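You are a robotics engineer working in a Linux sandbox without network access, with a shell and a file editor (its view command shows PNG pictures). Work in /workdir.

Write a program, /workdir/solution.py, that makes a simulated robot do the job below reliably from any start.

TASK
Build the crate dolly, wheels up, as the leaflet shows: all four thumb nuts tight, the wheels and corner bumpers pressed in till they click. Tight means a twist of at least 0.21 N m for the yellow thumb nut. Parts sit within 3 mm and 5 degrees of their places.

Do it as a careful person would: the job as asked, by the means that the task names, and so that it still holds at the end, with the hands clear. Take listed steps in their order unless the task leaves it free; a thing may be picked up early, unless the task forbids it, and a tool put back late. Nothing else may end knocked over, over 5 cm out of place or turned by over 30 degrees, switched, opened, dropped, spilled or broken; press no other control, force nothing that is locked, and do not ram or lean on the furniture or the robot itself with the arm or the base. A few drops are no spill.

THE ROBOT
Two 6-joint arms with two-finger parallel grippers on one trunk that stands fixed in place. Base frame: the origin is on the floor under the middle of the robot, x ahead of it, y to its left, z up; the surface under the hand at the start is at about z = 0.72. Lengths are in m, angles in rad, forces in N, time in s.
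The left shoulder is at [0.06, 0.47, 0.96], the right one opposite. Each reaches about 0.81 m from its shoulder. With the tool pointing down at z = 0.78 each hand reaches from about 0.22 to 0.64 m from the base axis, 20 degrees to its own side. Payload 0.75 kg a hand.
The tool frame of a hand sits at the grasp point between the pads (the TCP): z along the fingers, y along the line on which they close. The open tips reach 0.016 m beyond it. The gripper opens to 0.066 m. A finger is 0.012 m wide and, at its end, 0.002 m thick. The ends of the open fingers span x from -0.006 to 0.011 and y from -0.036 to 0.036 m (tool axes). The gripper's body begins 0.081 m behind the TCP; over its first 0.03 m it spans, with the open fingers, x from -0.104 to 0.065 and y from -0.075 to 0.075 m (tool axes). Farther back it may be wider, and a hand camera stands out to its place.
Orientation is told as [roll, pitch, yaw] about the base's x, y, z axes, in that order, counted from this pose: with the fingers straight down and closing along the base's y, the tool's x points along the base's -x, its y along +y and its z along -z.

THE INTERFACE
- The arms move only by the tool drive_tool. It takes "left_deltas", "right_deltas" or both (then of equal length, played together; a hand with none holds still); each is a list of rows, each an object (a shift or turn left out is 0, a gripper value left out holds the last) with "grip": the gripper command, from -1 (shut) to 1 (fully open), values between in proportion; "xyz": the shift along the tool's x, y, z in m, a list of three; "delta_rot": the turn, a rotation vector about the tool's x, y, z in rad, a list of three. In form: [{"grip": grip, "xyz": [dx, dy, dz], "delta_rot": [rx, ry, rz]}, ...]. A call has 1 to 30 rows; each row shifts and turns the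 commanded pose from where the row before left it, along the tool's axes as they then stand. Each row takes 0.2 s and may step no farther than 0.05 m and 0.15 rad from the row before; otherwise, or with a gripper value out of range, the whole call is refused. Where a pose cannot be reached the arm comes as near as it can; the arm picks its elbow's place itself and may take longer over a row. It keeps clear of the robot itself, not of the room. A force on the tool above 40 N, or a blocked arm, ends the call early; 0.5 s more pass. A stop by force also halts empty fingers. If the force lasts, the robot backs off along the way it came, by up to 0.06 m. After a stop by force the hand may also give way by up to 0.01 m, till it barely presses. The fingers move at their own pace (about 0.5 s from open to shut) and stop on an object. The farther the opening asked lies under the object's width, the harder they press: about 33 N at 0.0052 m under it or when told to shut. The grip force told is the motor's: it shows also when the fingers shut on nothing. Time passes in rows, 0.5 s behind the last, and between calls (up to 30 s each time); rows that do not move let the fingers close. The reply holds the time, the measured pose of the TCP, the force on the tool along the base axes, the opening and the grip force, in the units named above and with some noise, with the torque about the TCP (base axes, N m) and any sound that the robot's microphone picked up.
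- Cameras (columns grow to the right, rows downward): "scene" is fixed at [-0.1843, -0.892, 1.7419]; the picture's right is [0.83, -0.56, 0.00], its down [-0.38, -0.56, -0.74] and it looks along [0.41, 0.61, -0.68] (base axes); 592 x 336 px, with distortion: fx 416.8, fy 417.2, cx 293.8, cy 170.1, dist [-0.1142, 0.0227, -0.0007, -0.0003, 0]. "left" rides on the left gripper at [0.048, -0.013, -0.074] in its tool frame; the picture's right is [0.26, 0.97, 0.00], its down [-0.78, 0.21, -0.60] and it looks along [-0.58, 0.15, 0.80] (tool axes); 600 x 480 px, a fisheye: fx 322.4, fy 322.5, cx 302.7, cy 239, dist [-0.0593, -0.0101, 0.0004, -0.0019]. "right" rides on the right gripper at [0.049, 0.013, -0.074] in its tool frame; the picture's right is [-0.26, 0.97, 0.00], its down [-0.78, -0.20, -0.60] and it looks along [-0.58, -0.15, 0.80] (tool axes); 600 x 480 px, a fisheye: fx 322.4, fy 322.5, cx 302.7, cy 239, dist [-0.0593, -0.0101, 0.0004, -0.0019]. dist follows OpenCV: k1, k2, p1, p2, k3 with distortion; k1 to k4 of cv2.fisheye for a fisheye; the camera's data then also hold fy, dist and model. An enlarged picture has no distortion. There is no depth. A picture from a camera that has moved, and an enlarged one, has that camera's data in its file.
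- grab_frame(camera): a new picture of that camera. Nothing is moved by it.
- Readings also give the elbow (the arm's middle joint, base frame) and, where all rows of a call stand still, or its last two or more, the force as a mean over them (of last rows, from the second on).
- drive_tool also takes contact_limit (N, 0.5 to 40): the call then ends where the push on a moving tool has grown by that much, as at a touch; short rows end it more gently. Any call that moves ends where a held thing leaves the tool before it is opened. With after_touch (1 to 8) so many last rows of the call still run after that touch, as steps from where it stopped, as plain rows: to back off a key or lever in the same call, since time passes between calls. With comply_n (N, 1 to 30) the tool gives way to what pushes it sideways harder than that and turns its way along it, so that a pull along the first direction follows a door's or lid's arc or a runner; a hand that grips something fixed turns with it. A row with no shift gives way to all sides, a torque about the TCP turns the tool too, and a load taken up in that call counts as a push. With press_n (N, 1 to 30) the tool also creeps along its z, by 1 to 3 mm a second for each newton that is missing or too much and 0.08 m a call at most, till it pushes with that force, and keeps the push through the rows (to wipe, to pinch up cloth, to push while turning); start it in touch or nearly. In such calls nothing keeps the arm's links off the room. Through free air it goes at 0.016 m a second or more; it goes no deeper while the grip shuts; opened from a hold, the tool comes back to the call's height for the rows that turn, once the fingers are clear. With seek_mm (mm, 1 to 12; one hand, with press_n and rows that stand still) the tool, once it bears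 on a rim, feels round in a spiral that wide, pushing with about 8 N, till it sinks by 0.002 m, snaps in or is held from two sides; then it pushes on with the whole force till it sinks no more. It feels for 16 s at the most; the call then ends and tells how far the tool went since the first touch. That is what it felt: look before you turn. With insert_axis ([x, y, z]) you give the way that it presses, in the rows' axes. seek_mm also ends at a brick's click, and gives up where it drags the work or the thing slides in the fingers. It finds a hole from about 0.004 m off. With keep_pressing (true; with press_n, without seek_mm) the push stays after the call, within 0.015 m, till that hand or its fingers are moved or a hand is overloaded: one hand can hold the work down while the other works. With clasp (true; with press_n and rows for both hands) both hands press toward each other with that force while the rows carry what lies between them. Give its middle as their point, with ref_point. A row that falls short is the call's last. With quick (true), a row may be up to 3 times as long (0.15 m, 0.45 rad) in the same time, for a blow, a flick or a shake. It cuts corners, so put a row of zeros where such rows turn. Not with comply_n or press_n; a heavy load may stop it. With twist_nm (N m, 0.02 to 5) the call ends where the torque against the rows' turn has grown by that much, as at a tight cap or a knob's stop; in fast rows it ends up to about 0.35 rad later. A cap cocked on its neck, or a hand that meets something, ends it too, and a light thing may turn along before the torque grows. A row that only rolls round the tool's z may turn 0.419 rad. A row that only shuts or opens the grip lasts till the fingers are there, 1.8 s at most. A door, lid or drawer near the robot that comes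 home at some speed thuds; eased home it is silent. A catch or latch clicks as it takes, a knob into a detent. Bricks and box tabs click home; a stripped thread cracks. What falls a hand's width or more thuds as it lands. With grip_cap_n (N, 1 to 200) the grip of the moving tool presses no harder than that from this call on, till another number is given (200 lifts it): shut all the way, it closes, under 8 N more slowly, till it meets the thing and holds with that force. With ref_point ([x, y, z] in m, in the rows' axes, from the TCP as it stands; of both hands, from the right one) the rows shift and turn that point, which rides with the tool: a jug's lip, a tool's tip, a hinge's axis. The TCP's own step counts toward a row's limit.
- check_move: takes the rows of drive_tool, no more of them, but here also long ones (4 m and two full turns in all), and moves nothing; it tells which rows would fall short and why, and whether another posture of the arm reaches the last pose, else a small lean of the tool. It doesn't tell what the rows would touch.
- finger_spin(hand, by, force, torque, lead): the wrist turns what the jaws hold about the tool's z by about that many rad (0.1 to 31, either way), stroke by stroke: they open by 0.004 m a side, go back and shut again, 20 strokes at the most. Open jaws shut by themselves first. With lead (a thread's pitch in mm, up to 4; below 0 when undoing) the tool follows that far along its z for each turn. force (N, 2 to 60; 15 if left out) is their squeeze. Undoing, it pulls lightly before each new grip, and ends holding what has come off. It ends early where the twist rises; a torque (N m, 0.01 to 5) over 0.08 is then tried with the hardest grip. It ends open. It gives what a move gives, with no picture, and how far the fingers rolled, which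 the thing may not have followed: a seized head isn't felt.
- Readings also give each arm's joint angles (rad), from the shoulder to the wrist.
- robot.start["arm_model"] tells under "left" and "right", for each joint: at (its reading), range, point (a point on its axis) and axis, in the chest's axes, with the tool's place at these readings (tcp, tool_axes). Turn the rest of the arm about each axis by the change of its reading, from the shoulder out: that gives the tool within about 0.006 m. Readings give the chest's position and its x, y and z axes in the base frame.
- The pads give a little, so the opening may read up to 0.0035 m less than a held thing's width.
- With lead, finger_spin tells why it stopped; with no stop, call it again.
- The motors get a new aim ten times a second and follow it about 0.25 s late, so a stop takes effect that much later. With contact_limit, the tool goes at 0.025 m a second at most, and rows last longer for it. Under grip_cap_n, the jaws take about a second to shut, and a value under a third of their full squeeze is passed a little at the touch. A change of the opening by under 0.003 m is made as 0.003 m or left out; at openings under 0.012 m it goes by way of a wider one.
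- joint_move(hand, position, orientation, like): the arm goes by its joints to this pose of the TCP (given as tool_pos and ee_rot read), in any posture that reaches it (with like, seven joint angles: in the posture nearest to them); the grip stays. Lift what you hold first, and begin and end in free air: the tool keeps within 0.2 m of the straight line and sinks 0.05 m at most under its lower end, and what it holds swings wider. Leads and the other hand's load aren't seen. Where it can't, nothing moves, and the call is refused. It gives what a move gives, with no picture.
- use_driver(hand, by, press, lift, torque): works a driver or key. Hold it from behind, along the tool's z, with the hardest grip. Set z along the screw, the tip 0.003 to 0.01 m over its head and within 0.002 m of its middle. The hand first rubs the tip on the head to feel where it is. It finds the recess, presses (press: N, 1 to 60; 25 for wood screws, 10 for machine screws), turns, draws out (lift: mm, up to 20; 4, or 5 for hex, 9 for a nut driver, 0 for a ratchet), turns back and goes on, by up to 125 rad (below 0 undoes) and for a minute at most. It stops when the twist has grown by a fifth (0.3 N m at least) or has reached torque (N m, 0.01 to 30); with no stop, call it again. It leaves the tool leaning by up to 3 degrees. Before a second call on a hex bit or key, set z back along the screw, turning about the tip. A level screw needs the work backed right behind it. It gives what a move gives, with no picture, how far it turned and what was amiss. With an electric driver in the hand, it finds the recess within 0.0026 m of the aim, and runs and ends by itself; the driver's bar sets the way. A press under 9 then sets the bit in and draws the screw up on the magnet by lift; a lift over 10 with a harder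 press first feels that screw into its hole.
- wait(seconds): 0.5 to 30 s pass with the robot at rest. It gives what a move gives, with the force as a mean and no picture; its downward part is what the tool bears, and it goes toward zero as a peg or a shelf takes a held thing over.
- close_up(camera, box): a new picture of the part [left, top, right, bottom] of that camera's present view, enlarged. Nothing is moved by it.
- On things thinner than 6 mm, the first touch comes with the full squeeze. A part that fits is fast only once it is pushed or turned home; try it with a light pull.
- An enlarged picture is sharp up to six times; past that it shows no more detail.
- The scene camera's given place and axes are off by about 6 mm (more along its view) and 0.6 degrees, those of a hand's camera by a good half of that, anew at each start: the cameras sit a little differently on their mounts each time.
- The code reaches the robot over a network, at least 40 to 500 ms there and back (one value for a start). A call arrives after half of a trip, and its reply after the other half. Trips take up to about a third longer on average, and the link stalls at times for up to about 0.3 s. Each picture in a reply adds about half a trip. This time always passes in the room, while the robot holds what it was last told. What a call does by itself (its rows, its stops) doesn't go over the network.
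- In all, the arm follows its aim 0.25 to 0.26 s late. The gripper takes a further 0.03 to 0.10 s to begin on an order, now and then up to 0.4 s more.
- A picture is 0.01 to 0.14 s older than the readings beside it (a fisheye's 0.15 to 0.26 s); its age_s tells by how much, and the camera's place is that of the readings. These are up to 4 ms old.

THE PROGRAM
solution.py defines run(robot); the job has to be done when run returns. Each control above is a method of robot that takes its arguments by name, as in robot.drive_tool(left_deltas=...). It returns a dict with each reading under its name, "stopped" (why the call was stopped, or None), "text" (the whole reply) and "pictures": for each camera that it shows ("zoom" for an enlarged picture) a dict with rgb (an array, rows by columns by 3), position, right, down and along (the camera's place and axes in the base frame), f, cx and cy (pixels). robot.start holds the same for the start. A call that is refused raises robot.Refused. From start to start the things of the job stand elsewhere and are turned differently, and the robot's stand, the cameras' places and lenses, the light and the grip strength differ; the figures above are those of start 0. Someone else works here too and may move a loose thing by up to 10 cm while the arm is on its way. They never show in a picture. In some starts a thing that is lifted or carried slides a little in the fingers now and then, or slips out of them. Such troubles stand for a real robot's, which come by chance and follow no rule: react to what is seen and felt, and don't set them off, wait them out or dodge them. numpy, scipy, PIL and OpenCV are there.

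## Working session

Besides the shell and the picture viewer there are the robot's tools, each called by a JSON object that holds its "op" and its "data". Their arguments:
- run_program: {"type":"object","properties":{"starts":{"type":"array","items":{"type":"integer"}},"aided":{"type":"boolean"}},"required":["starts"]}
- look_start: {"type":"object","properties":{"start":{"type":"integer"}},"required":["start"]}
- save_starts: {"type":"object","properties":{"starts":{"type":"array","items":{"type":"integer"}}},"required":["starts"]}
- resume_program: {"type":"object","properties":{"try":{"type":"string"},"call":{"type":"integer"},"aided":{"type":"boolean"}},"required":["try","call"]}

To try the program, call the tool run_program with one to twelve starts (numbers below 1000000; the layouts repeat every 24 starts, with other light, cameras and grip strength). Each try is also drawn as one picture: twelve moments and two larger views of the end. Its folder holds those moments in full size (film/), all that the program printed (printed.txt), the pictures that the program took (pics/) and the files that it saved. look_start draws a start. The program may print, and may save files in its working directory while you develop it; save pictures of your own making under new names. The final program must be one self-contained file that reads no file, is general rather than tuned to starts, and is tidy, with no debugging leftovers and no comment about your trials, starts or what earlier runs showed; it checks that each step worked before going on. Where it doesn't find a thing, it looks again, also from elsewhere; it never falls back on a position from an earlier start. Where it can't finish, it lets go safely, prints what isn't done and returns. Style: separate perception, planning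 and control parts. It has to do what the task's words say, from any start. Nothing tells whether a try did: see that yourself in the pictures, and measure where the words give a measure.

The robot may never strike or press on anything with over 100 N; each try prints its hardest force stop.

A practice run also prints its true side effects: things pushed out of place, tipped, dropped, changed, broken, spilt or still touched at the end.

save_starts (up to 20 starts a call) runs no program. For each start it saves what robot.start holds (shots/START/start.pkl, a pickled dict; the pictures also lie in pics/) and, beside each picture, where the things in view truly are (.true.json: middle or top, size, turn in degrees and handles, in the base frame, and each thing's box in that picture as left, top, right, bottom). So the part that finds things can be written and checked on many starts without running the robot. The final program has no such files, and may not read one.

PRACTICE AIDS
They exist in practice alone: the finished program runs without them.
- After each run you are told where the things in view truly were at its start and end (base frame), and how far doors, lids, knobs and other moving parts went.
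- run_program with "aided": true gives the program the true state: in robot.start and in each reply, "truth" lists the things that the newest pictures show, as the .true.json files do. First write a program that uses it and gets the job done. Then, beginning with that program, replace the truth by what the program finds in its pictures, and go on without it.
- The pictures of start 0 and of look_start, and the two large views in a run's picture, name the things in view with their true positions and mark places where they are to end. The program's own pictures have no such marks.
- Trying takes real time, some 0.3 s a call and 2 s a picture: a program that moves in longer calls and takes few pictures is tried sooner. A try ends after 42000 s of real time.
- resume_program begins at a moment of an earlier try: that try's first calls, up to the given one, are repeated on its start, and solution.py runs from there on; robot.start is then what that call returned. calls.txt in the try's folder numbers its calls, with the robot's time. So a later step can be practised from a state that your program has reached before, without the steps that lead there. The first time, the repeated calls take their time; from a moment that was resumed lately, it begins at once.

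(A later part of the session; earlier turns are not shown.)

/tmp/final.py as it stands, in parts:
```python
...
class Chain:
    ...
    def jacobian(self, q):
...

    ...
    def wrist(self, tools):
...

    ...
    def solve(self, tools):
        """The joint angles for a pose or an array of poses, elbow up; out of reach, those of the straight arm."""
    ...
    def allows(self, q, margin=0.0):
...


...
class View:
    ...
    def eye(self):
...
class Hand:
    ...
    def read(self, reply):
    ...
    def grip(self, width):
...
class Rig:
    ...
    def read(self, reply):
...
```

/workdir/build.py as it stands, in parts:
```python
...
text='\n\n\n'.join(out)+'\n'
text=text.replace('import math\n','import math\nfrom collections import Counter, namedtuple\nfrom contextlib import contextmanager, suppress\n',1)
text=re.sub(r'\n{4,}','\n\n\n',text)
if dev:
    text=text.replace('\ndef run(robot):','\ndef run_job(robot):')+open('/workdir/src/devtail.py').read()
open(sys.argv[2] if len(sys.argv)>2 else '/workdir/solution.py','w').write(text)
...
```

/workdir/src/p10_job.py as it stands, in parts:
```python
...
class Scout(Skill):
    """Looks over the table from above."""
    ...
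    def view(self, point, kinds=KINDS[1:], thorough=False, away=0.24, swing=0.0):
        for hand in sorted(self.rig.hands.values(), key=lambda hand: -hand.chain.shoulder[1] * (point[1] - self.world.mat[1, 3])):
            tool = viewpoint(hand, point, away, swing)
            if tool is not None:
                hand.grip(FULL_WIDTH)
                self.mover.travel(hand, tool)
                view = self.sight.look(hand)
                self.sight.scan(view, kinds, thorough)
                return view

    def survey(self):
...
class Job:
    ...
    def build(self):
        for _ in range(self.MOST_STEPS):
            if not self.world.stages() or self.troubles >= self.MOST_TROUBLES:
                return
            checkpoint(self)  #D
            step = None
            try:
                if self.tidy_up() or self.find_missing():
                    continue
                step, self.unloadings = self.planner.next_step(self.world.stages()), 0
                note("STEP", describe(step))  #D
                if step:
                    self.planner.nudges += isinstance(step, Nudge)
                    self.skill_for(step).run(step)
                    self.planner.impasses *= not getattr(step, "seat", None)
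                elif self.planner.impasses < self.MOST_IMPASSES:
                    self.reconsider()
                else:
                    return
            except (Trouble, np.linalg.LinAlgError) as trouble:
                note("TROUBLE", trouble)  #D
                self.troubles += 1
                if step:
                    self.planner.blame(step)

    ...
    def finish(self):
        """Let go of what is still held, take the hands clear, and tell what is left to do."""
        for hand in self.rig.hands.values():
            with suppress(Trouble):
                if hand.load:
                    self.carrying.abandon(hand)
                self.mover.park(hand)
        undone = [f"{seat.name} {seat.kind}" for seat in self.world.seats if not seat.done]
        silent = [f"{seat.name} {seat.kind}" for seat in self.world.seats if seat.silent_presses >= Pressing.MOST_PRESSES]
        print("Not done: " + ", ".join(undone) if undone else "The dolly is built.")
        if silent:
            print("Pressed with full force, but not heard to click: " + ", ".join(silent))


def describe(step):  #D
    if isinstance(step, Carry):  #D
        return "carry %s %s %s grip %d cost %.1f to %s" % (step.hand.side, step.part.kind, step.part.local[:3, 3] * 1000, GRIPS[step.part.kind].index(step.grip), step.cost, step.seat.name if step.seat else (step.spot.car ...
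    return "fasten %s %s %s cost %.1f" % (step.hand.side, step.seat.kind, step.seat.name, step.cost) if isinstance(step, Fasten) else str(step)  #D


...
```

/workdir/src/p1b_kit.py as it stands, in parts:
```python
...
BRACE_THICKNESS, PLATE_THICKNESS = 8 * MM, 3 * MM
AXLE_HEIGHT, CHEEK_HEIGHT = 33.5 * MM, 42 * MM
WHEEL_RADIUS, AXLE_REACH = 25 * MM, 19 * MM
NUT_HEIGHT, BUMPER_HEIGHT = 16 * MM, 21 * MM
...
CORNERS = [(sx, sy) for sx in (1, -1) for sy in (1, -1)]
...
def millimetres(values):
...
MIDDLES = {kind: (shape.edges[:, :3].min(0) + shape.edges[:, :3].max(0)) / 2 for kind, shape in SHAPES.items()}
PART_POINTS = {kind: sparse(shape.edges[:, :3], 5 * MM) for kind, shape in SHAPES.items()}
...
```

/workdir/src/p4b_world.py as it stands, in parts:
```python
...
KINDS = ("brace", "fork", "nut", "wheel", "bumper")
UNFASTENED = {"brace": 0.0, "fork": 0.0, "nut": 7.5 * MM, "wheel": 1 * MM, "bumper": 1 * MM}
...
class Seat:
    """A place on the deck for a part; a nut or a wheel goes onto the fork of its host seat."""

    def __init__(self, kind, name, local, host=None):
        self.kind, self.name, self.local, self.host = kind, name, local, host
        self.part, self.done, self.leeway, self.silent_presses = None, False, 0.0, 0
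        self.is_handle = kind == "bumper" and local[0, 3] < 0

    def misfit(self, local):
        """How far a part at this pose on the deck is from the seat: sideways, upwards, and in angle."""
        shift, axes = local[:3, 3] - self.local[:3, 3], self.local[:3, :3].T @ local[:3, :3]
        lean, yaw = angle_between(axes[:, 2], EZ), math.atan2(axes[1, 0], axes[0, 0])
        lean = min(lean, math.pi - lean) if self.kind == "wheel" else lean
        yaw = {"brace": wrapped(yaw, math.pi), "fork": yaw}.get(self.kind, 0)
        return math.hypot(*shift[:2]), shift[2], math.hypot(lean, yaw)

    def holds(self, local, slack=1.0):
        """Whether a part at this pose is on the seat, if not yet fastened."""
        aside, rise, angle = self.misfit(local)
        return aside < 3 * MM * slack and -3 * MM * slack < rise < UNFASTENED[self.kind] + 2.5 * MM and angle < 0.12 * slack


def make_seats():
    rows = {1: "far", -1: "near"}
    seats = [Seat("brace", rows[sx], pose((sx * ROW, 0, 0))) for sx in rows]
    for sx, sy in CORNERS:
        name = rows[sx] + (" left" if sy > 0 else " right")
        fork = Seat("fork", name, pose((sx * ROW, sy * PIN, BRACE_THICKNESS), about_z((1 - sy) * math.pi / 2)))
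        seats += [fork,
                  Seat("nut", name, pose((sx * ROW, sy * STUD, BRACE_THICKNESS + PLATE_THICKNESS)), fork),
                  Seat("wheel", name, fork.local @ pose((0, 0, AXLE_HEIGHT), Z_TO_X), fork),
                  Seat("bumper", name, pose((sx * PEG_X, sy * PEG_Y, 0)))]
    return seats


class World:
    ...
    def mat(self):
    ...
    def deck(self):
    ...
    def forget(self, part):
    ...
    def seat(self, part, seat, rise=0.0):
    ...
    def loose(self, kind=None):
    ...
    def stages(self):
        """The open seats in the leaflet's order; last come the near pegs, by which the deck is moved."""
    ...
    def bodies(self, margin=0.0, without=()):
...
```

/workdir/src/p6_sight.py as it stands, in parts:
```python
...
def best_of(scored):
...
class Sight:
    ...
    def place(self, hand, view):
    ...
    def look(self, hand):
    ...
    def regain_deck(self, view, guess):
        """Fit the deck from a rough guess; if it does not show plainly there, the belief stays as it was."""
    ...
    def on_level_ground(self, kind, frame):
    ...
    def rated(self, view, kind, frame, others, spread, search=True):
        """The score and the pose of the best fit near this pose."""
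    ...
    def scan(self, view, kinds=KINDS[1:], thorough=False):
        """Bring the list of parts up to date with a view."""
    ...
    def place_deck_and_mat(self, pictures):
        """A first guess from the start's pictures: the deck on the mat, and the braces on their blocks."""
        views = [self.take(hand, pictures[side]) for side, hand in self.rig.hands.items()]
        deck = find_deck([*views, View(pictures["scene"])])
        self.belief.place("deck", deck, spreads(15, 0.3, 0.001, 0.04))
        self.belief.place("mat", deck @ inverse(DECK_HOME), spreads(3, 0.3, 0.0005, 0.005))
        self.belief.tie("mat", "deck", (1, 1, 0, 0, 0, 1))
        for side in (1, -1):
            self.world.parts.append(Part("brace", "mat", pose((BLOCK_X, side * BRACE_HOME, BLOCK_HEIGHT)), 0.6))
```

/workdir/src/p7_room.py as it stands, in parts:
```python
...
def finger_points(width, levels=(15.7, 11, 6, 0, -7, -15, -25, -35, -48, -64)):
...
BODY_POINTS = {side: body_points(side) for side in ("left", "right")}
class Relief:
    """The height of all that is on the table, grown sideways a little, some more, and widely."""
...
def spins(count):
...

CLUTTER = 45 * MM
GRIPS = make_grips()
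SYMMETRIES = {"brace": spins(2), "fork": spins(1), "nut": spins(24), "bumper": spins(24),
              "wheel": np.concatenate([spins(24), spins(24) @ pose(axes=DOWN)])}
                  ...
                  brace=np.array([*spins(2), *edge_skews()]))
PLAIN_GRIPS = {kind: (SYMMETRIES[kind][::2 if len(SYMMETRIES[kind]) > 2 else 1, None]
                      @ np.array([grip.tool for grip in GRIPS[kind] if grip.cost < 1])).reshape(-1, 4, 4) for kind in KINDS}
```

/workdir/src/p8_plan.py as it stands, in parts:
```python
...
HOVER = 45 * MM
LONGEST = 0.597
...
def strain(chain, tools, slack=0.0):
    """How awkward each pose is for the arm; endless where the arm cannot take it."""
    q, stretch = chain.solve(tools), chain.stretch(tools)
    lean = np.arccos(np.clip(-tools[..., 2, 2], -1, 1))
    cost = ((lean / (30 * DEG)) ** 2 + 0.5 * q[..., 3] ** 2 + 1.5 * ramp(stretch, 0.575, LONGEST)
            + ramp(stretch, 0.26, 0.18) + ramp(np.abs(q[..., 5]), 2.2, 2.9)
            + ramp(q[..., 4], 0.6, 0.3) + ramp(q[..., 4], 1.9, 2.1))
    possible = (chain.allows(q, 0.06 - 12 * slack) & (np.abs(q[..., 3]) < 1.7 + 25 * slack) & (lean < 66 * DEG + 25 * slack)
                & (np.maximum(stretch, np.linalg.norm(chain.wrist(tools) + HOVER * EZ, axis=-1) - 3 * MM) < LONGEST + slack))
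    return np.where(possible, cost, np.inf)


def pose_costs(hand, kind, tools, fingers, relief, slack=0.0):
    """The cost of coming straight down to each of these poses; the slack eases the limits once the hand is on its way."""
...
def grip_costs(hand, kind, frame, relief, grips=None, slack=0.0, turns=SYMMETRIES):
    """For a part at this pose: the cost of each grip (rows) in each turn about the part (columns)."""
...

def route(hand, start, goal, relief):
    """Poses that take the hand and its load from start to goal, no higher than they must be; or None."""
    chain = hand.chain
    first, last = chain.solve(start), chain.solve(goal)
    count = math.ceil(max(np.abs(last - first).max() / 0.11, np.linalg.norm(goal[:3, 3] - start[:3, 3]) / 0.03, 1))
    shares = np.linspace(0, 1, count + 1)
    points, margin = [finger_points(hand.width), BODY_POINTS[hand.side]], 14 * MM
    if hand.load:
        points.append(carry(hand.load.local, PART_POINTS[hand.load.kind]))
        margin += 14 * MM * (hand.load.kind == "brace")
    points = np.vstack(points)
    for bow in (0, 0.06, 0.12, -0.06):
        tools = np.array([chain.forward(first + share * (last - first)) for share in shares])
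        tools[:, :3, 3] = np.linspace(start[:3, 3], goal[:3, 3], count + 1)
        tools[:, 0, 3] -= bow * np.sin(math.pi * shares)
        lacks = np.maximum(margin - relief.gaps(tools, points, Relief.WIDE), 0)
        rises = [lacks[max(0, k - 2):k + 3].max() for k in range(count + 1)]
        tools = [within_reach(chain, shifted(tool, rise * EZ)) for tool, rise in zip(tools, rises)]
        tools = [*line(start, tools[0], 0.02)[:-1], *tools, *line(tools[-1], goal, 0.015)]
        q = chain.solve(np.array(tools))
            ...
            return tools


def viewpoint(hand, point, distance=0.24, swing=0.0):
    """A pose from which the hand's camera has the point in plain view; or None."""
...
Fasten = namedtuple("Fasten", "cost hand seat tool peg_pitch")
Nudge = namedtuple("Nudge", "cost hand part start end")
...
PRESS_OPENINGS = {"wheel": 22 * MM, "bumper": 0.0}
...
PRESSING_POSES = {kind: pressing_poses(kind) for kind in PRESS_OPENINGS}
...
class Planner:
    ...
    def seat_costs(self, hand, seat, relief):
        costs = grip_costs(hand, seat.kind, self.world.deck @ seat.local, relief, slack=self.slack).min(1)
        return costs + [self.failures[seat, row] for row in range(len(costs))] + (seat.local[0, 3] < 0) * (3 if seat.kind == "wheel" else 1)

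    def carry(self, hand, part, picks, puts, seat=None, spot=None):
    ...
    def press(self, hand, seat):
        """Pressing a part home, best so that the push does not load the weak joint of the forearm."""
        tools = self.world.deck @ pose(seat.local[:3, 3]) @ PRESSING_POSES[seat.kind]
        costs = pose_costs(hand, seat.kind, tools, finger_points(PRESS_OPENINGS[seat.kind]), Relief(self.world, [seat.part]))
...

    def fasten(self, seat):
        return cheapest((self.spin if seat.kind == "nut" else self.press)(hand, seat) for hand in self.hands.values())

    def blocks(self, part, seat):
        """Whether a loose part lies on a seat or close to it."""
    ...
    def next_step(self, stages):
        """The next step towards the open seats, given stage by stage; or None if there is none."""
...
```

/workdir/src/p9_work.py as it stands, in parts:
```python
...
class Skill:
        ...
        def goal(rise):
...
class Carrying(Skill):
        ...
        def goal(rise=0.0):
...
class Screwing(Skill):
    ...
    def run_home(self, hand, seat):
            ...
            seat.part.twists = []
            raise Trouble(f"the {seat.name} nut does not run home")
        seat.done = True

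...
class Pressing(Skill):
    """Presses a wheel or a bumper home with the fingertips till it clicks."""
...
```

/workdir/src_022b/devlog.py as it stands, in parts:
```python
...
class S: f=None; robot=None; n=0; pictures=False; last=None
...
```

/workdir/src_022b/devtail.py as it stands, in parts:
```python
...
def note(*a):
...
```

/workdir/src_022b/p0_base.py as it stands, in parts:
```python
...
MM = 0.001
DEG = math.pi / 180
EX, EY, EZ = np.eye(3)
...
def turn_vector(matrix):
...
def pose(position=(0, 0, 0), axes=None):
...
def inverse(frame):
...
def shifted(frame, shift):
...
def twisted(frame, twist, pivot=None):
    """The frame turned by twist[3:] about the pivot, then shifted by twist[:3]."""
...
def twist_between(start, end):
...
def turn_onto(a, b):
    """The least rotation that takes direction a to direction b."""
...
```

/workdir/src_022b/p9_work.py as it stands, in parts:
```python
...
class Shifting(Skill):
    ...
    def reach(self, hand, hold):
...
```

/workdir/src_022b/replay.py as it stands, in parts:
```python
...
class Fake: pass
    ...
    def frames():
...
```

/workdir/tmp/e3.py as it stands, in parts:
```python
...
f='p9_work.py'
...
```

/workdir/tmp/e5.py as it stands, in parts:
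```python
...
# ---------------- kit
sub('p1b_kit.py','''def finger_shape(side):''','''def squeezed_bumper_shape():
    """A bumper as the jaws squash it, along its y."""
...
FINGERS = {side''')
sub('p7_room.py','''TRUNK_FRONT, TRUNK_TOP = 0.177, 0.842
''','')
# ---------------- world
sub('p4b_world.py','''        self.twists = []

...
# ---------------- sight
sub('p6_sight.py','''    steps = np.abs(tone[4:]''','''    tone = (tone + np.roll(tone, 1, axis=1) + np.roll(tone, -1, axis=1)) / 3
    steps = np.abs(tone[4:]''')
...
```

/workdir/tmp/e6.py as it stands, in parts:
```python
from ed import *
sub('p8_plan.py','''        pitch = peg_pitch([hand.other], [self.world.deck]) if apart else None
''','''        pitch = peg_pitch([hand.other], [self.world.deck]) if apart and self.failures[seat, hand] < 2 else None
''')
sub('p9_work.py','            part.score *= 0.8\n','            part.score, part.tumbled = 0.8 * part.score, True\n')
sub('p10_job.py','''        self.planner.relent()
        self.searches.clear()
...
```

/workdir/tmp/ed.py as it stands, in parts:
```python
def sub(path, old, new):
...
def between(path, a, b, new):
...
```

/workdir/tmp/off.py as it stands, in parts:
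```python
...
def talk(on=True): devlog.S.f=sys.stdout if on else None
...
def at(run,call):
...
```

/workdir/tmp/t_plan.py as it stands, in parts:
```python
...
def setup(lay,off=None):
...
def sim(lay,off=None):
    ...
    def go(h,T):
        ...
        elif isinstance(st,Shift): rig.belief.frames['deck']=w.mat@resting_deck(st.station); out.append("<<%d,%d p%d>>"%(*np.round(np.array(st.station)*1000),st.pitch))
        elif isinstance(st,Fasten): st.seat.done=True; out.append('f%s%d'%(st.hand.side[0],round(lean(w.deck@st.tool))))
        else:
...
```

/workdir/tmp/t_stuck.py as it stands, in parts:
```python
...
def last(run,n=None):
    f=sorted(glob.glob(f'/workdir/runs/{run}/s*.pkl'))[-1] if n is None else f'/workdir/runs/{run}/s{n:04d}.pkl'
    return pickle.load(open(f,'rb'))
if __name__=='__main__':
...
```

```bash
cd /workdir/tmp; sed -i "s|out.append('f%s%d'%(st.hand.side\[0\],round(lean(w.deck@st.tool))))|out.append('f%s%s'%(st.hand.side[0],round(lean(w.deck@st.tool)) if st.tool is not None else 'P%s'%st.peg_pitch))|" t_plan.py; sed -i "s|    return pickle.load(open(f,'rb'))|    from off import upgrade; return upgrade(pickle.load(open(f,'rb')))|" t_stuck.py; (python3 t_plan.py 0 1 2 3 4 5 6 7 8 9 10 11 > p_a.txt &) ; python3 t_plan.py 12 13 14 15 16 17 18 19 20 21 22 23 > p_b.txt; sleep 20; cat p_a.txt p_b.txt | python3 -c "
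import sys,re
for l in sys.stdin:
    print(l[:52].split(']')[0], ' '.join(re.findall(r'<<.*?>>|[LR]nu:[fn][lr]|f[lr]P\S+|STUCK \S+|MISSING \S+|NOROUTE',l)))"
```

```text
0 (0, 0) 5s n32 top862 [2, 4, 4, 4, 4 Lnu:nl flP8 Rnu:nr frP8 <<-50,22 p8>> Lnu:fl flP8 Rnu:fr frP8 <<40,0 p8>>
1 (0, -0.05) 5s n32 top861 [2, 4, 4, 4, 4 Rnu:fr frP8 Lnu:nl frPNone Rnu:nr frP8 <<-50,55 p8>> Lnu:fl flP8 <<40,0 p8>>
2 (0, 0) 5s n32 top865 [2, 4, 4, 4, 4 Lnu:nl flP8 Rnu:nr frP8 <<-50,22 p8>> Lnu:fl flP8 Rnu:fr frP8 <<40,0 p8>>
3 (0.05, 0.05) 6s n34 top862 [2, 4, 4, 4, 4 <<-94,-22 p8>> Rnu:fr frP8 Lnu:fl flP8 Lnu:nl flP8 Rnu:nr frP8 <<40,0 p8>>
4 (0, 0.05) 5s n32 top850 [2, 4, 4, 4, 4 Rnu:nr frP8 Lnu:nl flP8 <<-50,-11 p8>> Rnu:fr frP8 Lnu:fl flP8 <<40,0 p8>>
5 (0.1, 0.05) 5s n33 top866 [2, 4, 3, 4, 4 <<-94,22 p8>> Lnu:fl flP8 Rnu:nr frP8 Lnu:nl flP8 MISSING nut <<40,0 p8>>
6 (0.05, -0.1) 5s n33 top866 [2, 4, 4, 4, 4 <<-94,-11 p8>> Rnu:fr frP8 Rnu:nr frP8 Lnu:nl frPNone Rnu:fl frPNone <<40,0 p8>>
7 (0.05, 0.05) 5s n36 top862 [2, 4, 4, 4, 4 <<-94,0 p8>> Lnu:fl flP8 Rnu:fr frP8 Lnu:nl flP8 Rnu:nr frP8 <<40,0 p8>>
8 (0.05, -0.05) 6s n35 top861 [2, 4, 4, 4, 4 <<-94,55 p8>> Rnu:fr frP8 Lnu:fl flP8 Lnu:nl flP8 Rnu:nr frP8 <<40,0 p8>>
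9 (0, 0) 5s n32 top866 [2, 4, 4, 4, 4 Rnu:nr frP8 Lnu:nl flP8 <<-72,0 p8>> Rnu:fr frP8 Lnu:fl flP8 <<40,0 p8>>
10 (0.1, -0.1) 5s n37 top867 [2, 4, 4, 4, 4 <<-94,22 p8>> Rnu:fr frP8 Lnu:nl frPNone Rnu:nr frP8 <<-94,-55 p8>> Rnu:fl frPNone <<-135,22 p8>> <<40,0 p8>>
11 (0, 0) 4s n32 top863 [2, 4, 4, 4, 4 Rnu:nr frP8 Lnu:nl flP8 <<-50,22 p8>> Rnu:fr frP8 Lnu:fl flP8 <<40,0 p8>>
12 (0.05, 0.05) 6s n33 top866 [2, 4, 4, 4, 4 <<-94,-22 p8>> Rnu:fr frP8 Lnu:fl flP8 Lnu:nl flP8 Rnu:nr frP8 <<40,0 p8>>
13 (0, -0.1) 5s n32 top919 [2, 4, 3, 4, 4 <<-94,33 p-8>> Rnu:fr frP-8 Lnu:fl frPNone Rnu:nr frP-8 MISSING nut <<40,0 p-8>>
14 (0.1, 0.05) 5s n33 top863 [2, 4, 4, 3, 4 <<-94,22 p8>> Lnu:fl flP8 Lnu:nl flP8 Rnu:nr frP8 <<-94,-55 p8>> Rnu:fr frP8 MISSING wheel <<40,0 p8>>
15 (0.05, 0.05) 7s n34 top850 [2, 4, 4, 4, 4 <<-94,-22 p8>> Rnu:fr frP8 Lnu:fl flP8 Rnu:nr frP8 Lnu:nl flP8 <<40,0 p8>>
16 (0.05, 0.05) 7s n35 top866 [2, 4, 4, 4, 4 <<-94,-22 p8>> Rnu:fr frP8 Lnu:fl flP8 Rnu:nr frP8 Lnu:nl flP8 <<40,0 p8>>
17 (0, 0) 6s n32 top850 [2, 4, 4, 4, 4 Lnu:nl flP8 Rnu:nr frP8 <<-50,22 p8>> Lnu:fl flP8 Rnu:fr frP8 <<40,0 p8>>
18 (0.1, 0.1) 5s n36 top868 [2, 3, 4, 4, 4 <<-94,-11 p8>> MISSING fork Lnu:fl flP8 Rnu:nr frP8 Lnu:nl flP8 <<-135,-55 p8>> Rnu:fr frP8 <<-50,0 p8>> <<40,0 p8>>
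19 (0.1, -0.05) 6s n35 top864 [2, 4, 4, 4, 4 <<-94,0 p8>> Rnu:fr frP8 Lnu:nl flP8 Rnu:nr frP8 <<-135,55 p8>> Lnu:fl flP8 <<-50,11 p8>> <<40,0 p8>>
20 (0, 0.05) 6s n32 top848 [2, 4, 4, 4, 4 Rnu:nr frP8 Lnu:nl flP8 <<-50,-11 p8>> Lnu:fl flP8 Rnu:fr frP8 <<40,0 p8>>
21 (0.05, 0) 6s n36 top867 [2, 4, 4, 4, 4 <<-94,0 p8>> Rnu:fr frP8 Lnu:fl flP8 Lnu:nl flP8 Rnu:nr frP8 <<40,0 p8>>
22 (0.05, -0.05) 6s n35 top861 [2, 4, 4, 4, 4 <<-94,55 p8>> Rnu:fr frP8 Lnu:fl flP8 Rnu:nr frP8 Lnu:nl flP8 <<40,0 p8>>
23 (0.05, 0) 6s n35 top849 [2, 4, 4, 4, 4 <<-94,22 p8>> Lnu:fl flP8 Rnu:fr frP8 Lnu:nl flP8 Rnu:nr frP8 <<40,0 p8>>
```

```bash
cd /workdir; grep "TROUBLE\|STEP" runs/022_start70/x.txt | tail -12 | cut -c1-140; awk '$1>=1120 && $1<=1150' runs/022_start70/x.txt | cut -c1-140; cd tmp; time python3 t_stuck.py 022_start61 022_start68 | cut -c1-400
```

```text
909 STEP Shift(station=(-0.135, 0.044), pitch=0)
937 STEP fasten left nut far left cost 0.0
1039 STEP carry right wheel [  15.3 -328.5   24.9] grip 0 cost 0.0 to far right
1064 STEP fasten right wheel far right cost 0.0
1076 STEP carry left wheel [161.9 369.4  19.2] grip 11 cost 9.2 to far left
1105 STEP fasten left wheel far left cost 0.0
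1116 STEP Shift(station=(-0.05, 0.0), pitch=-15)
1131 TROUBLE the deck is not where it was
1139 STEP None
1146 STEP None
1152 STEP None
1158 STEP None
1120   anchor deck 0.66 270 [  0.8   2.2  -1.8 -10.   -9.4 -13.3] 
1120   anchor mat 0.69 113 [-0.4  0.5  0.1  1.4  3.   4.5] 
1122   anchor deck 0.61 283 [ 0.1  0.4 -0.7 -6.1 -3.  -2. ] 
1122   anchor mat 0.71 113 [-0.2  0.   0.4  0.6  0.6  0.5] 
1128 go right 16 [ 206.1 -183.   807.5] lean 14 q [ 9.6  2.9 21.5  3.3  8.5  9.6] miss [ 1.3 -1.2 -0.5 -1.6  1.3 -1.7]
1129   anchor deck 0.48 359 [  2.2  -1.2  -0.8  -8.2 -12.6  12.2] doubt 2
1131   anchor deck FAILED 0.35 350
1131   anchor deck FAILED 0.36 344
1131 TROUBLE the deck is not where it was
1131 CHECKPOINT t=1920 cpu=126
1133 go right 17 [ 305.  -500.   955.7] lean 0 q [-1.2 -3.1 22.5 -0.  12.4 -1.4] miss [ 1.4  0.1 -0.5  5.1 -1.1 -4. ]
1134 go left 11 [430.   91.3 941.6] lean 10 q [-8.4  5.2 12.2  1.2 12.8 -5.1] miss [ 0.5 -1.8 -0.3 -2.6 -3.1 -1. ]
1136 go left 17 [305.  500.  955.7] lean 0 q [ 1.1 -3.  22.4  0.4 12.3  0.9] miss [-2.5 -1.2 -0.4  3.7 -3.1 -1.9]
1137 go right 13 [ 471.4 -227.3  947.1] lean 0 q [ 5.4  4.4 13.3  0.  14.1  2.5] miss [ 2.  -2.  -0.3 -0.2  2.1 -2.5]
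1139   anchor deck 0.90 69 [-0.4  3.3 -4.6  5.8 10.8 20.1] 
1139   anchor mat 0.80 158 [-0.1 -0.7 -0.2  0.6  1.7  0.5] 
1139 CHECKPOINT t=1938 cpu=126
1139 STEP None
1141 go right 12 [ 650.7 -414.9  830.5] lean 10 q [ 1.   8.7  9.7 -0.1 11.7  0.2] miss [ 2.4  0.1 -0.9  3.2 -4.9  1.4]
1142   anchor mat 0.76 157 [-0.2  0.   0.3  0.9  0.7  0.2] 
1142   refit wheel 0.78 167 [-0.1  0.2  0.1  0.5  0.9 -6.8]
1142   refit bumper 0.90 57 [ -0.1  -0.8  -0.1 -11.5  -0.6  -7.5]
1144 go right 15 [ 305.  -500.   955.7] lean 0 q [-1.2 -3.1 22.5  0.1 12.4 -1.4] miss [ 0.7 -1.7 -1.5 -1.1  4.  -0.8]
1145 go left 13 [569.  409.2 843.4] lean 0 q [-1.3  6.7 12.9  0.4 12.1 -0.8] miss [-0.3 -1.  -1.5 -1.1  4.6 -0.3]
1146   anchor mat 0.75 94 [ 0.2  0.1 -0.2  1.7 -0.8 -1.5] 
1146   refit wheel 0.77 164 [  0.    0.4   0.3   1.9 -12.1   3.1]
1146 CHECKPOINT t=1954 cpu=127
1146 STEP None
1147 go left 13 [305.  500.  955.7] lean 0 q [ 1.1 -3.  22.5  0.4 12.2  0.9] miss [-1.9 -1.1  0.8  0.3  2.9  3.8]
1148 go right 15 [ 650.6 -414.7  830.5] lean 10 q [ 1.   8.7  9.7 -0.  11.7  0.2] miss [ 1.3 -3.7 -2.4  0.8  1.7 -7.7]
1149   anchor mat 0.75 158 [-0.1  0.1  0.5  1.1  0.   0.4] 
1149   refit wheel 0.79 159 [ 0.1 -0.1 -0.2 -1.3  2.8 -1.5]
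1149   refit bumper 0.92 52 [ 0.1 -0.2 -0.3 -8.4  1.6 -3.8]
1150 go right 15 [ 305.  -500.   955.7] lean 0 q [-1.2 -3.1 22.5  0.  12.4 -1.4] miss [ 1.4 -2.1 -0.8  0.   2.  -3.8]
['022_start61'] mat [ 449. -128.] station [39. -0.] target None open [('fork', 'far left', False)]
   num[-65,-326,-1] whm[15,-328,25] num[40,-424,-3] bum[-147,-365,0] bum[130,-408,-1] whm[105,-328,25] whm[107,316,20] bum[105,394,0] num[-201,270,-7] whm[-68,334,19] bum[-144,413,-2] fom[-49,417,0] num[181,480,-8] brm[-191,90,-19]
   -> Shift(station=(0.018000000000000002, 0.055), pitch=8)
['022_start68'] mat [443.  23.] station [40.  0.] target None open [('fork', 'far left', False), ('fork', 'near left', False)]
   whm[111,-315,21] num[-65,-325,-1] bum[-118,-370,-2] num[30,-424,-2] whm[207,-327,12] bum[100,-415,-2] bum[23,411,-1] bum[82,364,-1] num[-196,239,-7] num[-50,508,-11] fom[-149,432,-9] whm[-34,428,13] whm[161,321,19] fom[-147,434,-3]
   -> None
real	0m1.480s
user	0m1.615s
sys	0m0.068s
```

```bash
cd /workdir/tmp; cat > t_reg.py <<'EOF'
from off import *
import copy
np.set_printoptions(precision=1,suppress=True,linewidth=200)
rng=np.random.default_rng(1)
for a in sys.argv[1:]:
    run,c=a.split(':'); job,v=at(run,int(c)); w=job.world; B=job.rig.belief
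    true=w.deck.copy(); cov=B.covariance.copy(); err=copy.deepcopy(B.errors); mat=w.mat.copy()
    print(a,'shows',v.shows_deck,v.shows_mat)
    for k in range(8):
        B.frames['deck']=true; B.frames['mat']=mat; B.covariance=cov.copy(); B.errors=copy.deepcopy(err); job.sight.place(v.hand,v)
        tw=np.r_[rng.normal(0,1,2)*(4+4*k)*MM,0,0,0,rng.normal()*0.03*(k+1)]
        talk(); devlog.S.robot=type('R',(),dict(_n=0))
        ok=job.sight.regain_deck(v,twisted(true,tw)); talk(False)
        print('   off',tw[[0,1,5]]*1000,ok,twist_between(true,w.deck)*1000)
EOF
python3 t_reg.py 022_start70:1135 022_start70:1138 022_start70:1131 2>&1 | grep -v anchor | cut -c1-130
```

```text
022_start70:1135 shows True True
0   regain 0.60 830 [-0.  -0.1  0.3  1.3  2.9  0.5]
   off [1.4 3.3 9.9] True [-0.  -0.1  0.3  1.5  3.3  0.6]
0   regain 0.60 830 [-0.  -0.1  0.3  1.6  3.1  0.6]
   off [-10.4   7.2  26.8] True [-0.  -0.1  0.3  1.6  3.3  0.6]
0   regain 0.60 831 [-0.  -0.1  0.3  1.5  3.1  0.6]
   off [-6.4  7.  32.8] True [-0.  -0.1  0.3  1.7  3.3  0.6]
0   regain 0.60 830 [-0.  -0.1  0.3  1.6  3.1  0.6]
   off [ 4.7  0.5 65.6] True [-0.  -0.1  0.3  1.5  3.1  0.6]
0   regain 0.60 830 [-0.  -0.1  0.3  1.3  2.9  0.5]
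   off [-14.7  -3.3 -72.3] True [-0.  -0.1  0.4  1.7  3.4  0.6]
0   regain 0.60 831 [-0.1 -0.1  0.3  1.2  2.7  0.5]
   off [ 14.4   1.  -52.6] True [-0.  -0.1  0.4  1.6  3.3  0.6]
0   regain 0.60 831 [-0.  -0.1  0.4  1.7  3.3  0.6]
   off [-21.9  -7.2   1.7] True [-0.  -0.1  0.3  1.6  3.3  0.6]
0   regain 0.60 830 [-0.  -0.1  0.3  1.6  3.1  0.6]
   off [ -8.8  41.4 241.6] True [-0.  -0.1  0.3  1.5  3.   0.5]
022_start70:1138 shows True True
0   regain 0.58 546 [-0.2  0.   1.1 -2.6  7.  -0.1]
   off [-10.8  -7.6  -5.2] True [-0.1 -0.   1.1 -2.8  5.8  0.1]
0   regain 0.57 541 [-0.1  0.   1.1 -2.7  6.5 -0. ]
   off [-3.4  1.7 13. ] True [-0.2  0.   1.1 -2.8  6.4 -0.2]
0   regain 0.58 543 [-0.2  0.   1.  -2.4  6.2  0.2]
   off [ 25.4 -13.3 -34. ] True [-0.1 -0.   1.1 -2.7  6.3  0.4]
0   regain 0.58 544 [-0.2  0.   1.  -3.   6.   0.1]
   off [32.7 10.3 79.6] True [-0.1 -0.   1.1 -2.9  6.1 -0. ]
0   regain 0.58 544 [-0.2  0.   1.1 -2.8  7.   0.1]
   off [-10.3 -33.   25.1] True [-0.1 -0.   1.1 -2.7  6.8 -0. ]
0   regain 0.59 545 [-0.1  0.   1.1 -2.5  7.3 -0.1]
   off [   2.6  -29.5 -123. ] True [-0.2 -0.   1.1 -3.   7.8  0.3]
0   regain 0.57 544 [-0.1  0.   1.1 -2.5  6.6 -0. ]
   off [ -2.  -26.5 -20.6] True [-0.2 -0.   1.1 -3.   7.2  0.3]
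0   regain 0.58 547 [-0.1  0.   1.1 -2.6  7.  -0.1]
   off [   3.1    1.1 -121.5] True [-0.1  0.   1.2 -2.5  7.8 -0.1]
022_start70:1131 shows True False
0   regain 0.61 191 [ -0.2   0.4  -1.  -11.4  13.5  -1.8]
   off [2.4 3.6 9.6] False [0. 0. 0. 0. 0. 0.]
0   regain 0.61 191 [ -0.2   0.4  -1.1 -12.6  14.9  -2.3]
   off [ -6.5   5.9 -30.1] False [0. 0. 0. 0. 0. 0.]
0   regain 0.59 201 [ 3.6 -1.4 -1.1  3.1  0.3  0.5]
   off [ 10.5 -12.9  82.3] False [0. 0. 0. 0. 0. 0.]
0   regain 0.61 199 [ 3.9 -1.6 -1.5  3.3 -2.3  1.2]
   off [ -0.3 -20.  -37.7] False [0. 0. 0. 0. 0. 0.]
0   regain 0.61 191 [ -0.2   0.5  -0.9 -12.2  15.1  -2.3]
   off [   1.1    5.5 -147.3] False [0. 0. 0. 0. 0. 0.]
0   regain 0.60 190 [-0.3  0.4 -0.5 -8.3 10.4 -1.3]
   off [-26.6   4.8 -84. ] False [0. 0. 0. 0. 0. 0.]
0   regain 0.59 186 [-1.   0.7  1.2 -1.5 12.3 -1.5]
   off [   6.6   21.3 -346.2] False [0. 0. 0. 0. 0. 0.]
0   regain 0.61 191 [ -0.2   0.5  -1.1 -13.3  15.7  -2.5]
   off [  8.1  39.2 -71.4] False [0. 0. 0. 0. 0. 0.]
```

```bash
cd /workdir/tmp; cat > t_i.py <<'EOF'
from t_stuck import *
import time
job=last('022_start68'); w=job.world; P=job.planner
for imp in range(0,5):
    P.impasses=imp; P.may_improvise=imp>1; P.target=None; t=time.time()
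    print(imp,describe(P.next_step(w.stages())),'%.1f'%(time.time()-t))
f=w.loose('fork'); w.forget(f[0])
for imp in range(0,3):
    P.impasses=imp; P.may_improvise=imp>1; P.target=None
    print(imp,describe(P.next_step(w.stages())))
EOF
python3 t_i.py; cd ..; awk 'length>120' src/p*.py | grep -v "#D$" | wc -l
```

```text
0 None 0.8
1 None 0.8
2 carry left wheel [-34. 428.  13.] grip 18 cost 2.3 to ('mat', array([-60., 275.,  19.])) 1.4
3 Shift(station=(-0.05, -0.022), pitch=8) 1.3
4 carry left wheel [-34. 428.  13.] grip 18 cost 2.3 to ('mat', array([-60., 275.,  19.])) 1.3
0 carry left fork [-147.  434.   -3.] grip 7 cost 3.1 to near left
1 carry left fork [-147.  434.   -3.] grip 7 cost 3.1 to near left
2 carry left fork [-147.  434.   -3.] grip 7 cost 3.1 to near left
21
```

```bash
cd /workdir; python3 build.py final tmp/final.py; cat > tmp/lint.py <<'EOF'
import ast,sys,re,collections,builtins
src=open(sys.argv[1]).read(); tree=ast.parse(src)
words=collections.Counter(re.findall(r'[A-Za-z_]\w*',re.sub(r'""".*?"""','',src,flags=re.S)))
defs=set()
for n in ast.walk(tree):
    if isinstance(n,(ast.FunctionDef,ast.ClassDef)): defs.add(n.name)
    if isinstance(n,ast.Name) and isinstance(n.ctx,ast.Store): defs.add(n.id)
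    if isinstance(n,ast.Attribute) and isinstance(n.ctx,ast.Store): defs.add(n.attr)
    if isinstance(n,ast.arg): defs.add(n.arg)
    if isinstance(n,ast.alias): defs.add(n.asname or n.name)
print('once:',sorted(d for d in defs if words[d]==1))
loads={n.id for n in ast.walk(tree) if isinstance(n,ast.Name) and isinstance(n.ctx,ast.Load)}
print('undefined:',sorted(loads-defs-set(dir(builtins))))
al={n.attr for n in ast.walk(tree) if isinstance(n,ast.Attribute) and isinstance(n.ctx,ast.Load)}
print('attr never read:',sorted({n.attr for n in ast.walk(tree) if isinstance(n,ast.Attribute) and isinstance(n.ctx,ast.Store)}-al))
for f in ast.walk(tree):
    if isinstance(f,ast.FunctionDef):
        st={n.id for n in ast.walk(f) if isinstance(n,ast.Name) and isinstance(n.ctx,ast.Store)}|{a.arg for a in f.args.args}
        ld={n.id for n in ast.walk(f) if isinstance(n,ast.Name) and isinstance(n.ctx,ast.Load)}
        if st-ld-{'_','self'}: print('unused in',f.name,st-ld-{'_','self'})
tops=collections.Counter(n.name for n in tree.body if isinstance(n,(ast.FunctionDef,ast.ClassDef)))
tops.update(t.id for n in tree.body if isinstance(n,ast.Assign) for x in n.targets for t in ast.walk(x) if isinstance(t,ast.Name))
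print('twice:',[k for k,v in tops.items() if v>1])
for i,l in enumerate(src.split('\n')):
    if len(l)>120: print(i+1,l)
EOF
python3 tmp/lint.py tmp/final.py; grep -n "^# [A-Z]" tmp/final.py
```

```text
3021 lines
once: ['CHEEK_HEIGHT', '__len__']
undefined: ['refusal']
attr never read: ['host']
twice: []
964         return aside < 3 * MM * slack and -3 * MM * slack < rise < UNFASTENED[self.kind] + 2.5 * MM and angle < 0.12 * slack
1053         deck, mat = (frame[2, 3] - (flat - frame[:2, 3]) @ frame[:2, 2] / frame[2, 2] for frame in (self.deck, self.mat))
1256                 frame = twisted(frame, np.r_[0, 0, 0, turn_vector(turn_onto(frame[:3, 2], way))], carry(frame, MIDDLES[kind]))
1360         return best_of(self.rated(view, kind, frame, others, tight if self.on_level_ground(kind, frame) else wide, False)
1512         for body in (world.body("mat"), *world.bodies(without=(*without, *(part for part in world.parts if part.held)))):
1618     return [shifted(twisted(np.eye(4), (0, 0, 0, 0, -side * roll * DEG, 0), millimetres((side * 19.9, 0, 4))), rise * EZ) @ spin
1629                       @ np.array([grip.tool for grip in GRIPS[kind] if grip.cost < 1])).reshape(-1, 4, 4) for kind in KINDS}
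1648     possible = (chain.allows(q, 0.06 - 12 * slack) & (np.abs(q[..., 3]) < 1.7 + 25 * slack) & (lean < 66 * DEG + 25 * slack)
1649                 & (np.maximum(stretch, np.linalg.norm(chain.wrist(tools) + HOVER * EZ, axis=-1) - 3 * MM) < LONGEST + slack))
1654     """The cost of coming straight down to each of these poses; the slack eases the limits once the hand is on its way."""
1886         return costs + [self.failures[seat, row] for row in range(len(costs))] + (seat.local[0, 3] < 0) * (3 if seat.kind == "wheel" else 1)
1952                 steps.append(Nudge(2 * self.EXTRA_CARRY + costs.min(), hand, part, *inverse(frame) @ tools[costs.argmin()]))
2011         costs = pose_costs(hand, seat.kind, tools, finger_points(PRESS_OPENINGS[seat.kind]), Relief(self.world, [seat.part]))
2014         return Fasten(costs.min() + self.failures[seat, hand], hand, seat, PRESSING_POSES[seat.kind][costs.argmin()], None)
2505         if pose_costs(hand, part.kind, goal(0)[None], finger_points(hand.width), Relief(self.world), 5 * MM)[0] == np.inf:
2626         points = np.vstack([carry(part.local, PART_POINTS[part.kind]), finger_points(hand.width), BODY_POINTS[hand.side]])
2819         return np.mean([(inverse(self.world.mat) @ hand.tool @ inverse(hold))[:2, 3] for hand, hold in holds.items()], axis=0)
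2845     PLACES = [(0.02, 0.12), (None, 0.10), (None, 0.30), (None, 0.50), (0.04, 0.50), (0.02, 0.30), (0.17, 0.30), (0.18, 0.50)]
2855         for hand in sorted(self.rig.hands.values(), key=lambda hand: -hand.chain.shoulder[1] * (point[1] - self.world.mat[1, 3])):
2872         points = self.points("left") + self.points("right") + [self.world.deck[:3, 3] + (x, y, 0) for x in (-0.06, 0.06) for y in (-0.1, 0.1)]
3007         silent = [f"{seat.name} {seat.kind}" for seat in self.world.seats if seat.silent_presses >= Pressing.MOST_PRESSES]
16:# Rigid motions
96:# Shapes: edges to match in pictures, and convex solids
235:# Kinematics of one arm
318:# The kit and the hand: shapes and sizes
510:# Perception: pictures, and fitting shapes to their edges
802:# Perception: where the hands, the mat and the deck truly are
920:# The state of the job: parts, seats, and what carries them
1067:# Perception: finding the deck and the parts
1463:# Planning: the room that the hand needs, and ways to hold the parts
1633:# Planning: poses and ways for the hands
1716:# Planning: where the deck stands while the hands work on it
1780:# Planning: the next step of the job
2138:# Control: the arms
2353:# Control: the skills
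2839:# The job
```

```bash
cd /workdir/tmp; cat > e7.py <<'EOF'
from ed import *
sub('p1b_kit.py','AXLE_HEIGHT, CHEEK_HEIGHT = 33.5 * MM, 42 * MM\nWHEEL_RADIUS, AXLE_REACH = 25 * MM, 19 * MM','WHEEL_RADIUS, AXLE_REACH, AXLE_HEIGHT = 25 * MM, 19 * MM, 33.5 * MM')
sub('p4b_world.py','''    """A place on the deck for a part; a nut or a wheel goes onto the fork of its host seat."""

    def __init__(self, kind, name, local, host=None):
        self.kind, self.name, self.local, self.host = kind, name, local, host
''','''    """A place on the deck for a part."""

    def __init__(self, kind, name, local):
        self.kind, self.name, self.local = kind, name, local
''')
sub('p4b_world.py','PLATE_THICKNESS)), fork),','PLATE_THICKNESS))),')
sub('p4b_world.py','Z_TO_X), fork),','Z_TO_X)),')
sub('p4b_world.py','''        return aside < 3 * MM * slack and -3 * MM * slack < rise < UNFASTENED[self.kind] + 2.5 * MM and angle < 0.12 * slack
''','''        return max(aside, -rise) < 3 * MM * slack and rise < UNFASTENED[self.kind] + 2.5 * MM and angle < 0.12 * slack
''')
sub('p4b_world.py','''        deck, mat = (frame[2, 3] - (flat - frame[:2, 3]) @ frame[:2, 2] / frame[2, 2] for frame in (self.deck, self.mat))
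''','''        deck, mat = (top[2, 3] - (flat - top[:2, 3]) @ top[:2, 2] / top[2, 2] for top in (self.deck, self.mat))
''')
sub('p6_sight.py','''                frame = twisted(frame, np.r_[0, 0, 0, turn_vector(turn_onto(frame[:3, 2], way))], carry(frame, MIDDLES[kind]))
''','''                lean = turn_vector(turn_onto(frame[:3, 2], way))
                frame = twisted(frame, np.r_[0, 0, 0, lean], carry(frame, MIDDLES[kind]))
''')
sub('p6_sight.py','''        return best_of(self.rated(view, kind, frame, others, tight if self.on_level_ground(kind, frame) else wide, False)
                       for frame in frames)''','''        return best_of(self.rated(view, kind, frame, others, tight if self.on_level_ground(kind, frame) else wide,
                                  search=False) for frame in frames)''')
sub('p7_room.py','''        for body in (world.body("mat"), *world.bodies(without=(*without, *(part for part in world.parts if part.held)))):
''','''        held = [part for part in world.parts if part.held]
        for body in (world.body("mat"), *world.bodies(without=(*without, *held))):
''')
between('p7_room.py','    return [shifted(twisted(np.eye(4), (0, 0, 0, 0, -side','CLUTTER =','''    turns = [twisted(np.eye(4), (0, 0, 0, 0, -side * roll * DEG, 0), millimetres((side * 19.9, 0, 4)))
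             for side in (1, -1) for roll in (14, 28)]
    return [shifted(frame, rise * EZ) @ spin for frame in turns for rise in (1.5 * MM, 4 * MM) for spin in spins(2)]


def plain_grips(kind):
    """The tool's poses in the usual grips, all round the part."""
    turns = SYMMETRIES[kind][::2 if len(SYMMETRIES[kind]) > 2 else 1]
    return (turns[:, None] @ np.array([grip.tool for grip in GRIPS[kind] if grip.cost < 1])).reshape(-1, 4, 4)


''')
between('p7_room.py','PLAIN_GRIPS = {',None,'PLAIN_GRIPS = {kind: plain_grips(kind) for kind in KINDS}\n')
between('p8_plan.py','    possible = (chain.allows(q, 0.06','    return np.where(possible','''    hovering = np.linalg.norm(chain.wrist(tools) + HOVER * EZ, axis=-1)
    possible = (chain.allows(q, 0.06 - 12 * slack) & (np.maximum(stretch, hovering - 3 * MM) < LONGEST + slack)
                & (np.abs(q[..., 3]) < 1.7 + 25 * slack) & (lean < 66 * DEG + 25 * slack))
''')
sub('p8_plan.py','"""The cost of coming straight down to each of these poses; the slack eases the limits once the hand is on its way."""','"""The cost of coming straight down to each of these poses; the slack eases the limits."""')
sub('p8_plan.py','''        costs = grip_costs(hand, seat.kind, self.world.deck @ seat.local, relief, slack=self.slack).min(1)
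        return costs + [self.failures[seat, row] for row in range(len(costs))] + (seat.local[0, 3] < 0) * (3 if seat.kind == "wheel" else 1)
''','''        """The cost of each grip at this seat; far seats go first, as parts on the near ones would be in the way."""
        costs = grip_costs(hand, seat.kind, self.world.deck @ seat.local, relief, slack=self.slack).min(1)
        costs += (seat.local[0, 3] < 0) * (3 if seat.kind == "wheel" else 1)
        return costs + [self.failures[seat, row] for row in range(len(costs))]
''')
sub('p8_plan.py','''                steps.append(Nudge(2 * self.EXTRA_CARRY + costs.min(), hand, part, *inverse(frame) @ tools[costs.argmin()]))
''','''                start, end = inverse(frame) @ tools[costs.argmin()]
                steps.append(Nudge(2 * self.EXTRA_CARRY + costs.min(), hand, part, start, end))
''')
between('p8_plan.py','        tools = self.world.deck @ pose(seat.local[:3, 3]) @ PRESSING_POSES','    def fasten(','''        poses, fingers = PRESSING_POSES[seat.kind], finger_points(PRESS_OPENINGS[seat.kind])
        tools = self.world.deck @ pose(seat.local[:3, 3]) @ poses
        costs = pose_costs(hand, seat.kind, tools, fingers, Relief(self.world, [seat.part]))
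        for k in np.flatnonzero(np.isfinite(costs)):
            costs[k] += (hand.chain.jacobian(hand.chain.solve(tools[k]))[2, 3] / 0.015) ** 2
        return Fasten(costs.min() + self.failures[seat, hand], hand, seat, poses[costs.argmin()], None)

''')
sub('p9_work.py','''        if pose_costs(hand, part.kind, goal(0)[None], finger_points(hand.width), Relief(self.world), 5 * MM)[0] == np.inf:
''','''        fingers = finger_points(hand.width)
        if pose_costs(hand, part.kind, goal(0)[None], fingers, Relief(self.world), slack=5 * MM)[0] == np.inf:
''')
sub('p9_work.py','''        points = np.vstack([carry(part.local, PART_POINTS[part.kind]), finger_points(hand.width), BODY_POINTS[hand.side]])
''','''        points = hand_points(hand)
''')
sub('p8_plan.py','''    points, margin = [finger_points(hand.width), BODY_POINTS[hand.side]], 14 * MM
    if hand.load:
        points.append(carry(hand.load.local, PART_POINTS[hand.load.kind]))
        margin += 14 * MM * (hand.load.kind == "brace")
    points = np.vstack(points)
''','''    points, margin = hand_points(hand), 28 * MM if hand.load and hand.load.kind == "brace" else 14 * MM
''')
sub('p8_plan.py','''def route(hand''','''def hand_points(hand):
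    """In the tool's axes: points on the hand and on what it holds."""
    load = [carry(hand.load.local, PART_POINTS[hand.load.kind])] if hand.load else []
    return np.vstack([finger_points(hand.width), BODY_POINTS[hand.side], *load])


def route(hand''')
sub('p9_work.py','''        return np.mean([(inverse(self.world.mat) @ hand.tool @ inverse(hold))[:2, 3] for hand, hold in holds.items()], axis=0)
''','''        decks = [inverse(self.world.mat) @ hand.tool @ inverse(hold) for hand, hold in holds.items()]
        return np.mean(decks, axis=0)[:2, 3]
''')
sub('p10_job.py','''    PLACES = [(0.02, 0.12), (None, 0.10), (None, 0.30), (None, 0.50), (0.04, 0.50), (0.02, 0.30), (0.17, 0.30), (0.18, 0.50)]
''','''    PLACES = [(0.02, 0.12), (None, 0.10), (None, 0.30), (None, 0.50),
              (0.04, 0.50), (0.02, 0.30), (0.17, 0.30), (0.18, 0.50)]
''')
sub('p10_job.py','''        for hand in sorted(self.rig.hands.values(), key=lambda hand: -hand.chain.shoulder[1] * (point[1] - self.world.mat[1, 3])):
''','''        """Scan the table round a point, with the hand on that side if it can see there."""
        nearer = self.rig.hands["left" if point[1] > self.world.mat[1, 3] else "right"]
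        for hand in (nearer, nearer.other):
''')
sub('p10_job.py','''                view = self.sight.look(hand)
                self.sight.scan(view, kinds, thorough)
                return view
''','''                self.sight.scan(self.sight.look(hand), kinds, thorough)
                return
''')
sub('p10_job.py','''        points = self.points("left") + self.points("right") + [self.world.deck[:3, 3] + (x, y, 0) for x in (-0.06, 0.06) for y in (-0.1, 0.1)]
''','''        on_deck = [self.world.deck[:3, 3] + (0.06 * sx, 0.1 * sy, 0) for sx, sy in CORNERS]
        points = self.points("left") + self.points("right") + on_deck
''')
between('p10_job.py','        undone = [f"{seat.name}','def describe','''        undone = [str(seat) for seat in self.world.seats if not seat.done]
        silent = [str(seat) for seat in self.world.seats if seat.silent_presses >= Pressing.MOST_PRESSES]
        print("Not done: " + ", ".join(undone) if undone else "The dolly is built.")
        if silent:
            print("Pressed with full force, but not heard to click: " + ", ".join(silent))


''')
sub('p4b_world.py','''    def misfit(self, local):''','''    def __str__(self):
        return f"{self.name} {self.kind}"

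    def misfit(self, local):''')
s=open('/workdir/src/p9_work.py').read().replace('{seat.name} {seat.kind}','{seat}').replace('{seat.name} nut','{seat}'); open('/workdir/src/p9_work.py','w').write(s)
sub('p10_job.py','except (Trouble, np.linalg.LinAlgError) as trouble:','except (Trouble, ValueError) as trouble:  #D\n            #R except (Trouble, ValueError):')
sub('p10_job.py','''                note("TROUBLE", trouble)  #D
''','''                note("TROUBLE", trouble, "" if isinstance(trouble, Trouble) else __import__("traceback").format_exc())  #D
''')
sub('p6_sight.py','"""A first guess from the start\'s pictures: the deck on the mat, and the braces on their blocks."""','"""A first guess from the start\'s pictures; the braces are first looked for on the mat\'s blocks."""')
sub('p0_base.py','import math\n','''"""Builds the crate dolly in the leaflet's order: braces, forks, thumb nuts, wheels, bumpers.

Perception fits the outlines of the mat, the deck and the parts to the hand cameras' pictures, which also
corrects the arms' readings. Planning chooses each step anew from what is known, and has the deck moved
nearer where a seat is out of reach. Control carries a step out and checks it by sight, feel or sound.
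Poses are 4 x 4 matrices; lengths are in metres and angles in radians unless told otherwise.
"""
import math
''')
sub('devtail.py','> 6300','> 6800'); sub('devtail.py','> 7000','> 7500')
EOF
python3 e7.py; cd ..; python3 build.py final tmp/final.py; python3 tmp/lint.py tmp/final.py; cd tmp; python3 t_fake.py 1 10; python3 - <<'EOF'
from t_plan import *
from p10_job import *
for lay in (0,1,4,13,3,21,8,6,5,18,19,10):
    rig,w=setup(lay); s=Scout(rig,w,None,None)
    print(lay,[viewpoint(h,s.points(k)[0],.3) is not None for k,h in rig.hands.items()],end=' ')
EOF
```

```text
3050 lines
once: ['__len__', '__str__']
undefined: ['refusal']
attr never read: []
twice: []
The dolly is built.
1 calls 978 time 1641 troubles 0
The dolly is built.
10 calls 1073 time 1818 troubles 0
0 [True, True] 1 [True, True] 4 [True, True] 13 [True, True] 3 [True, True] 21 [True, True] 8 [True, True] 6 [True, True] 5 [True, True] 18 [True, True] 19 [True, True] 10 [True, True] 
```

```bash
cd /workdir; rm -rf src_022b; python3 build.py dev; cp -r src src_023; python3 -c "
import importlib.util,sys
s=importlib.util.spec_from_file_location('solution','solution.py'); m=importlib.util.module_from_spec(s); s.loader.exec_module(m); print('ok')"; df -h /workdir | tail -1; du -sh runs
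```

```text
3159 lines
ok
/dev/vda        252G  5.7G   76G   7% /
4.2G	runs
```

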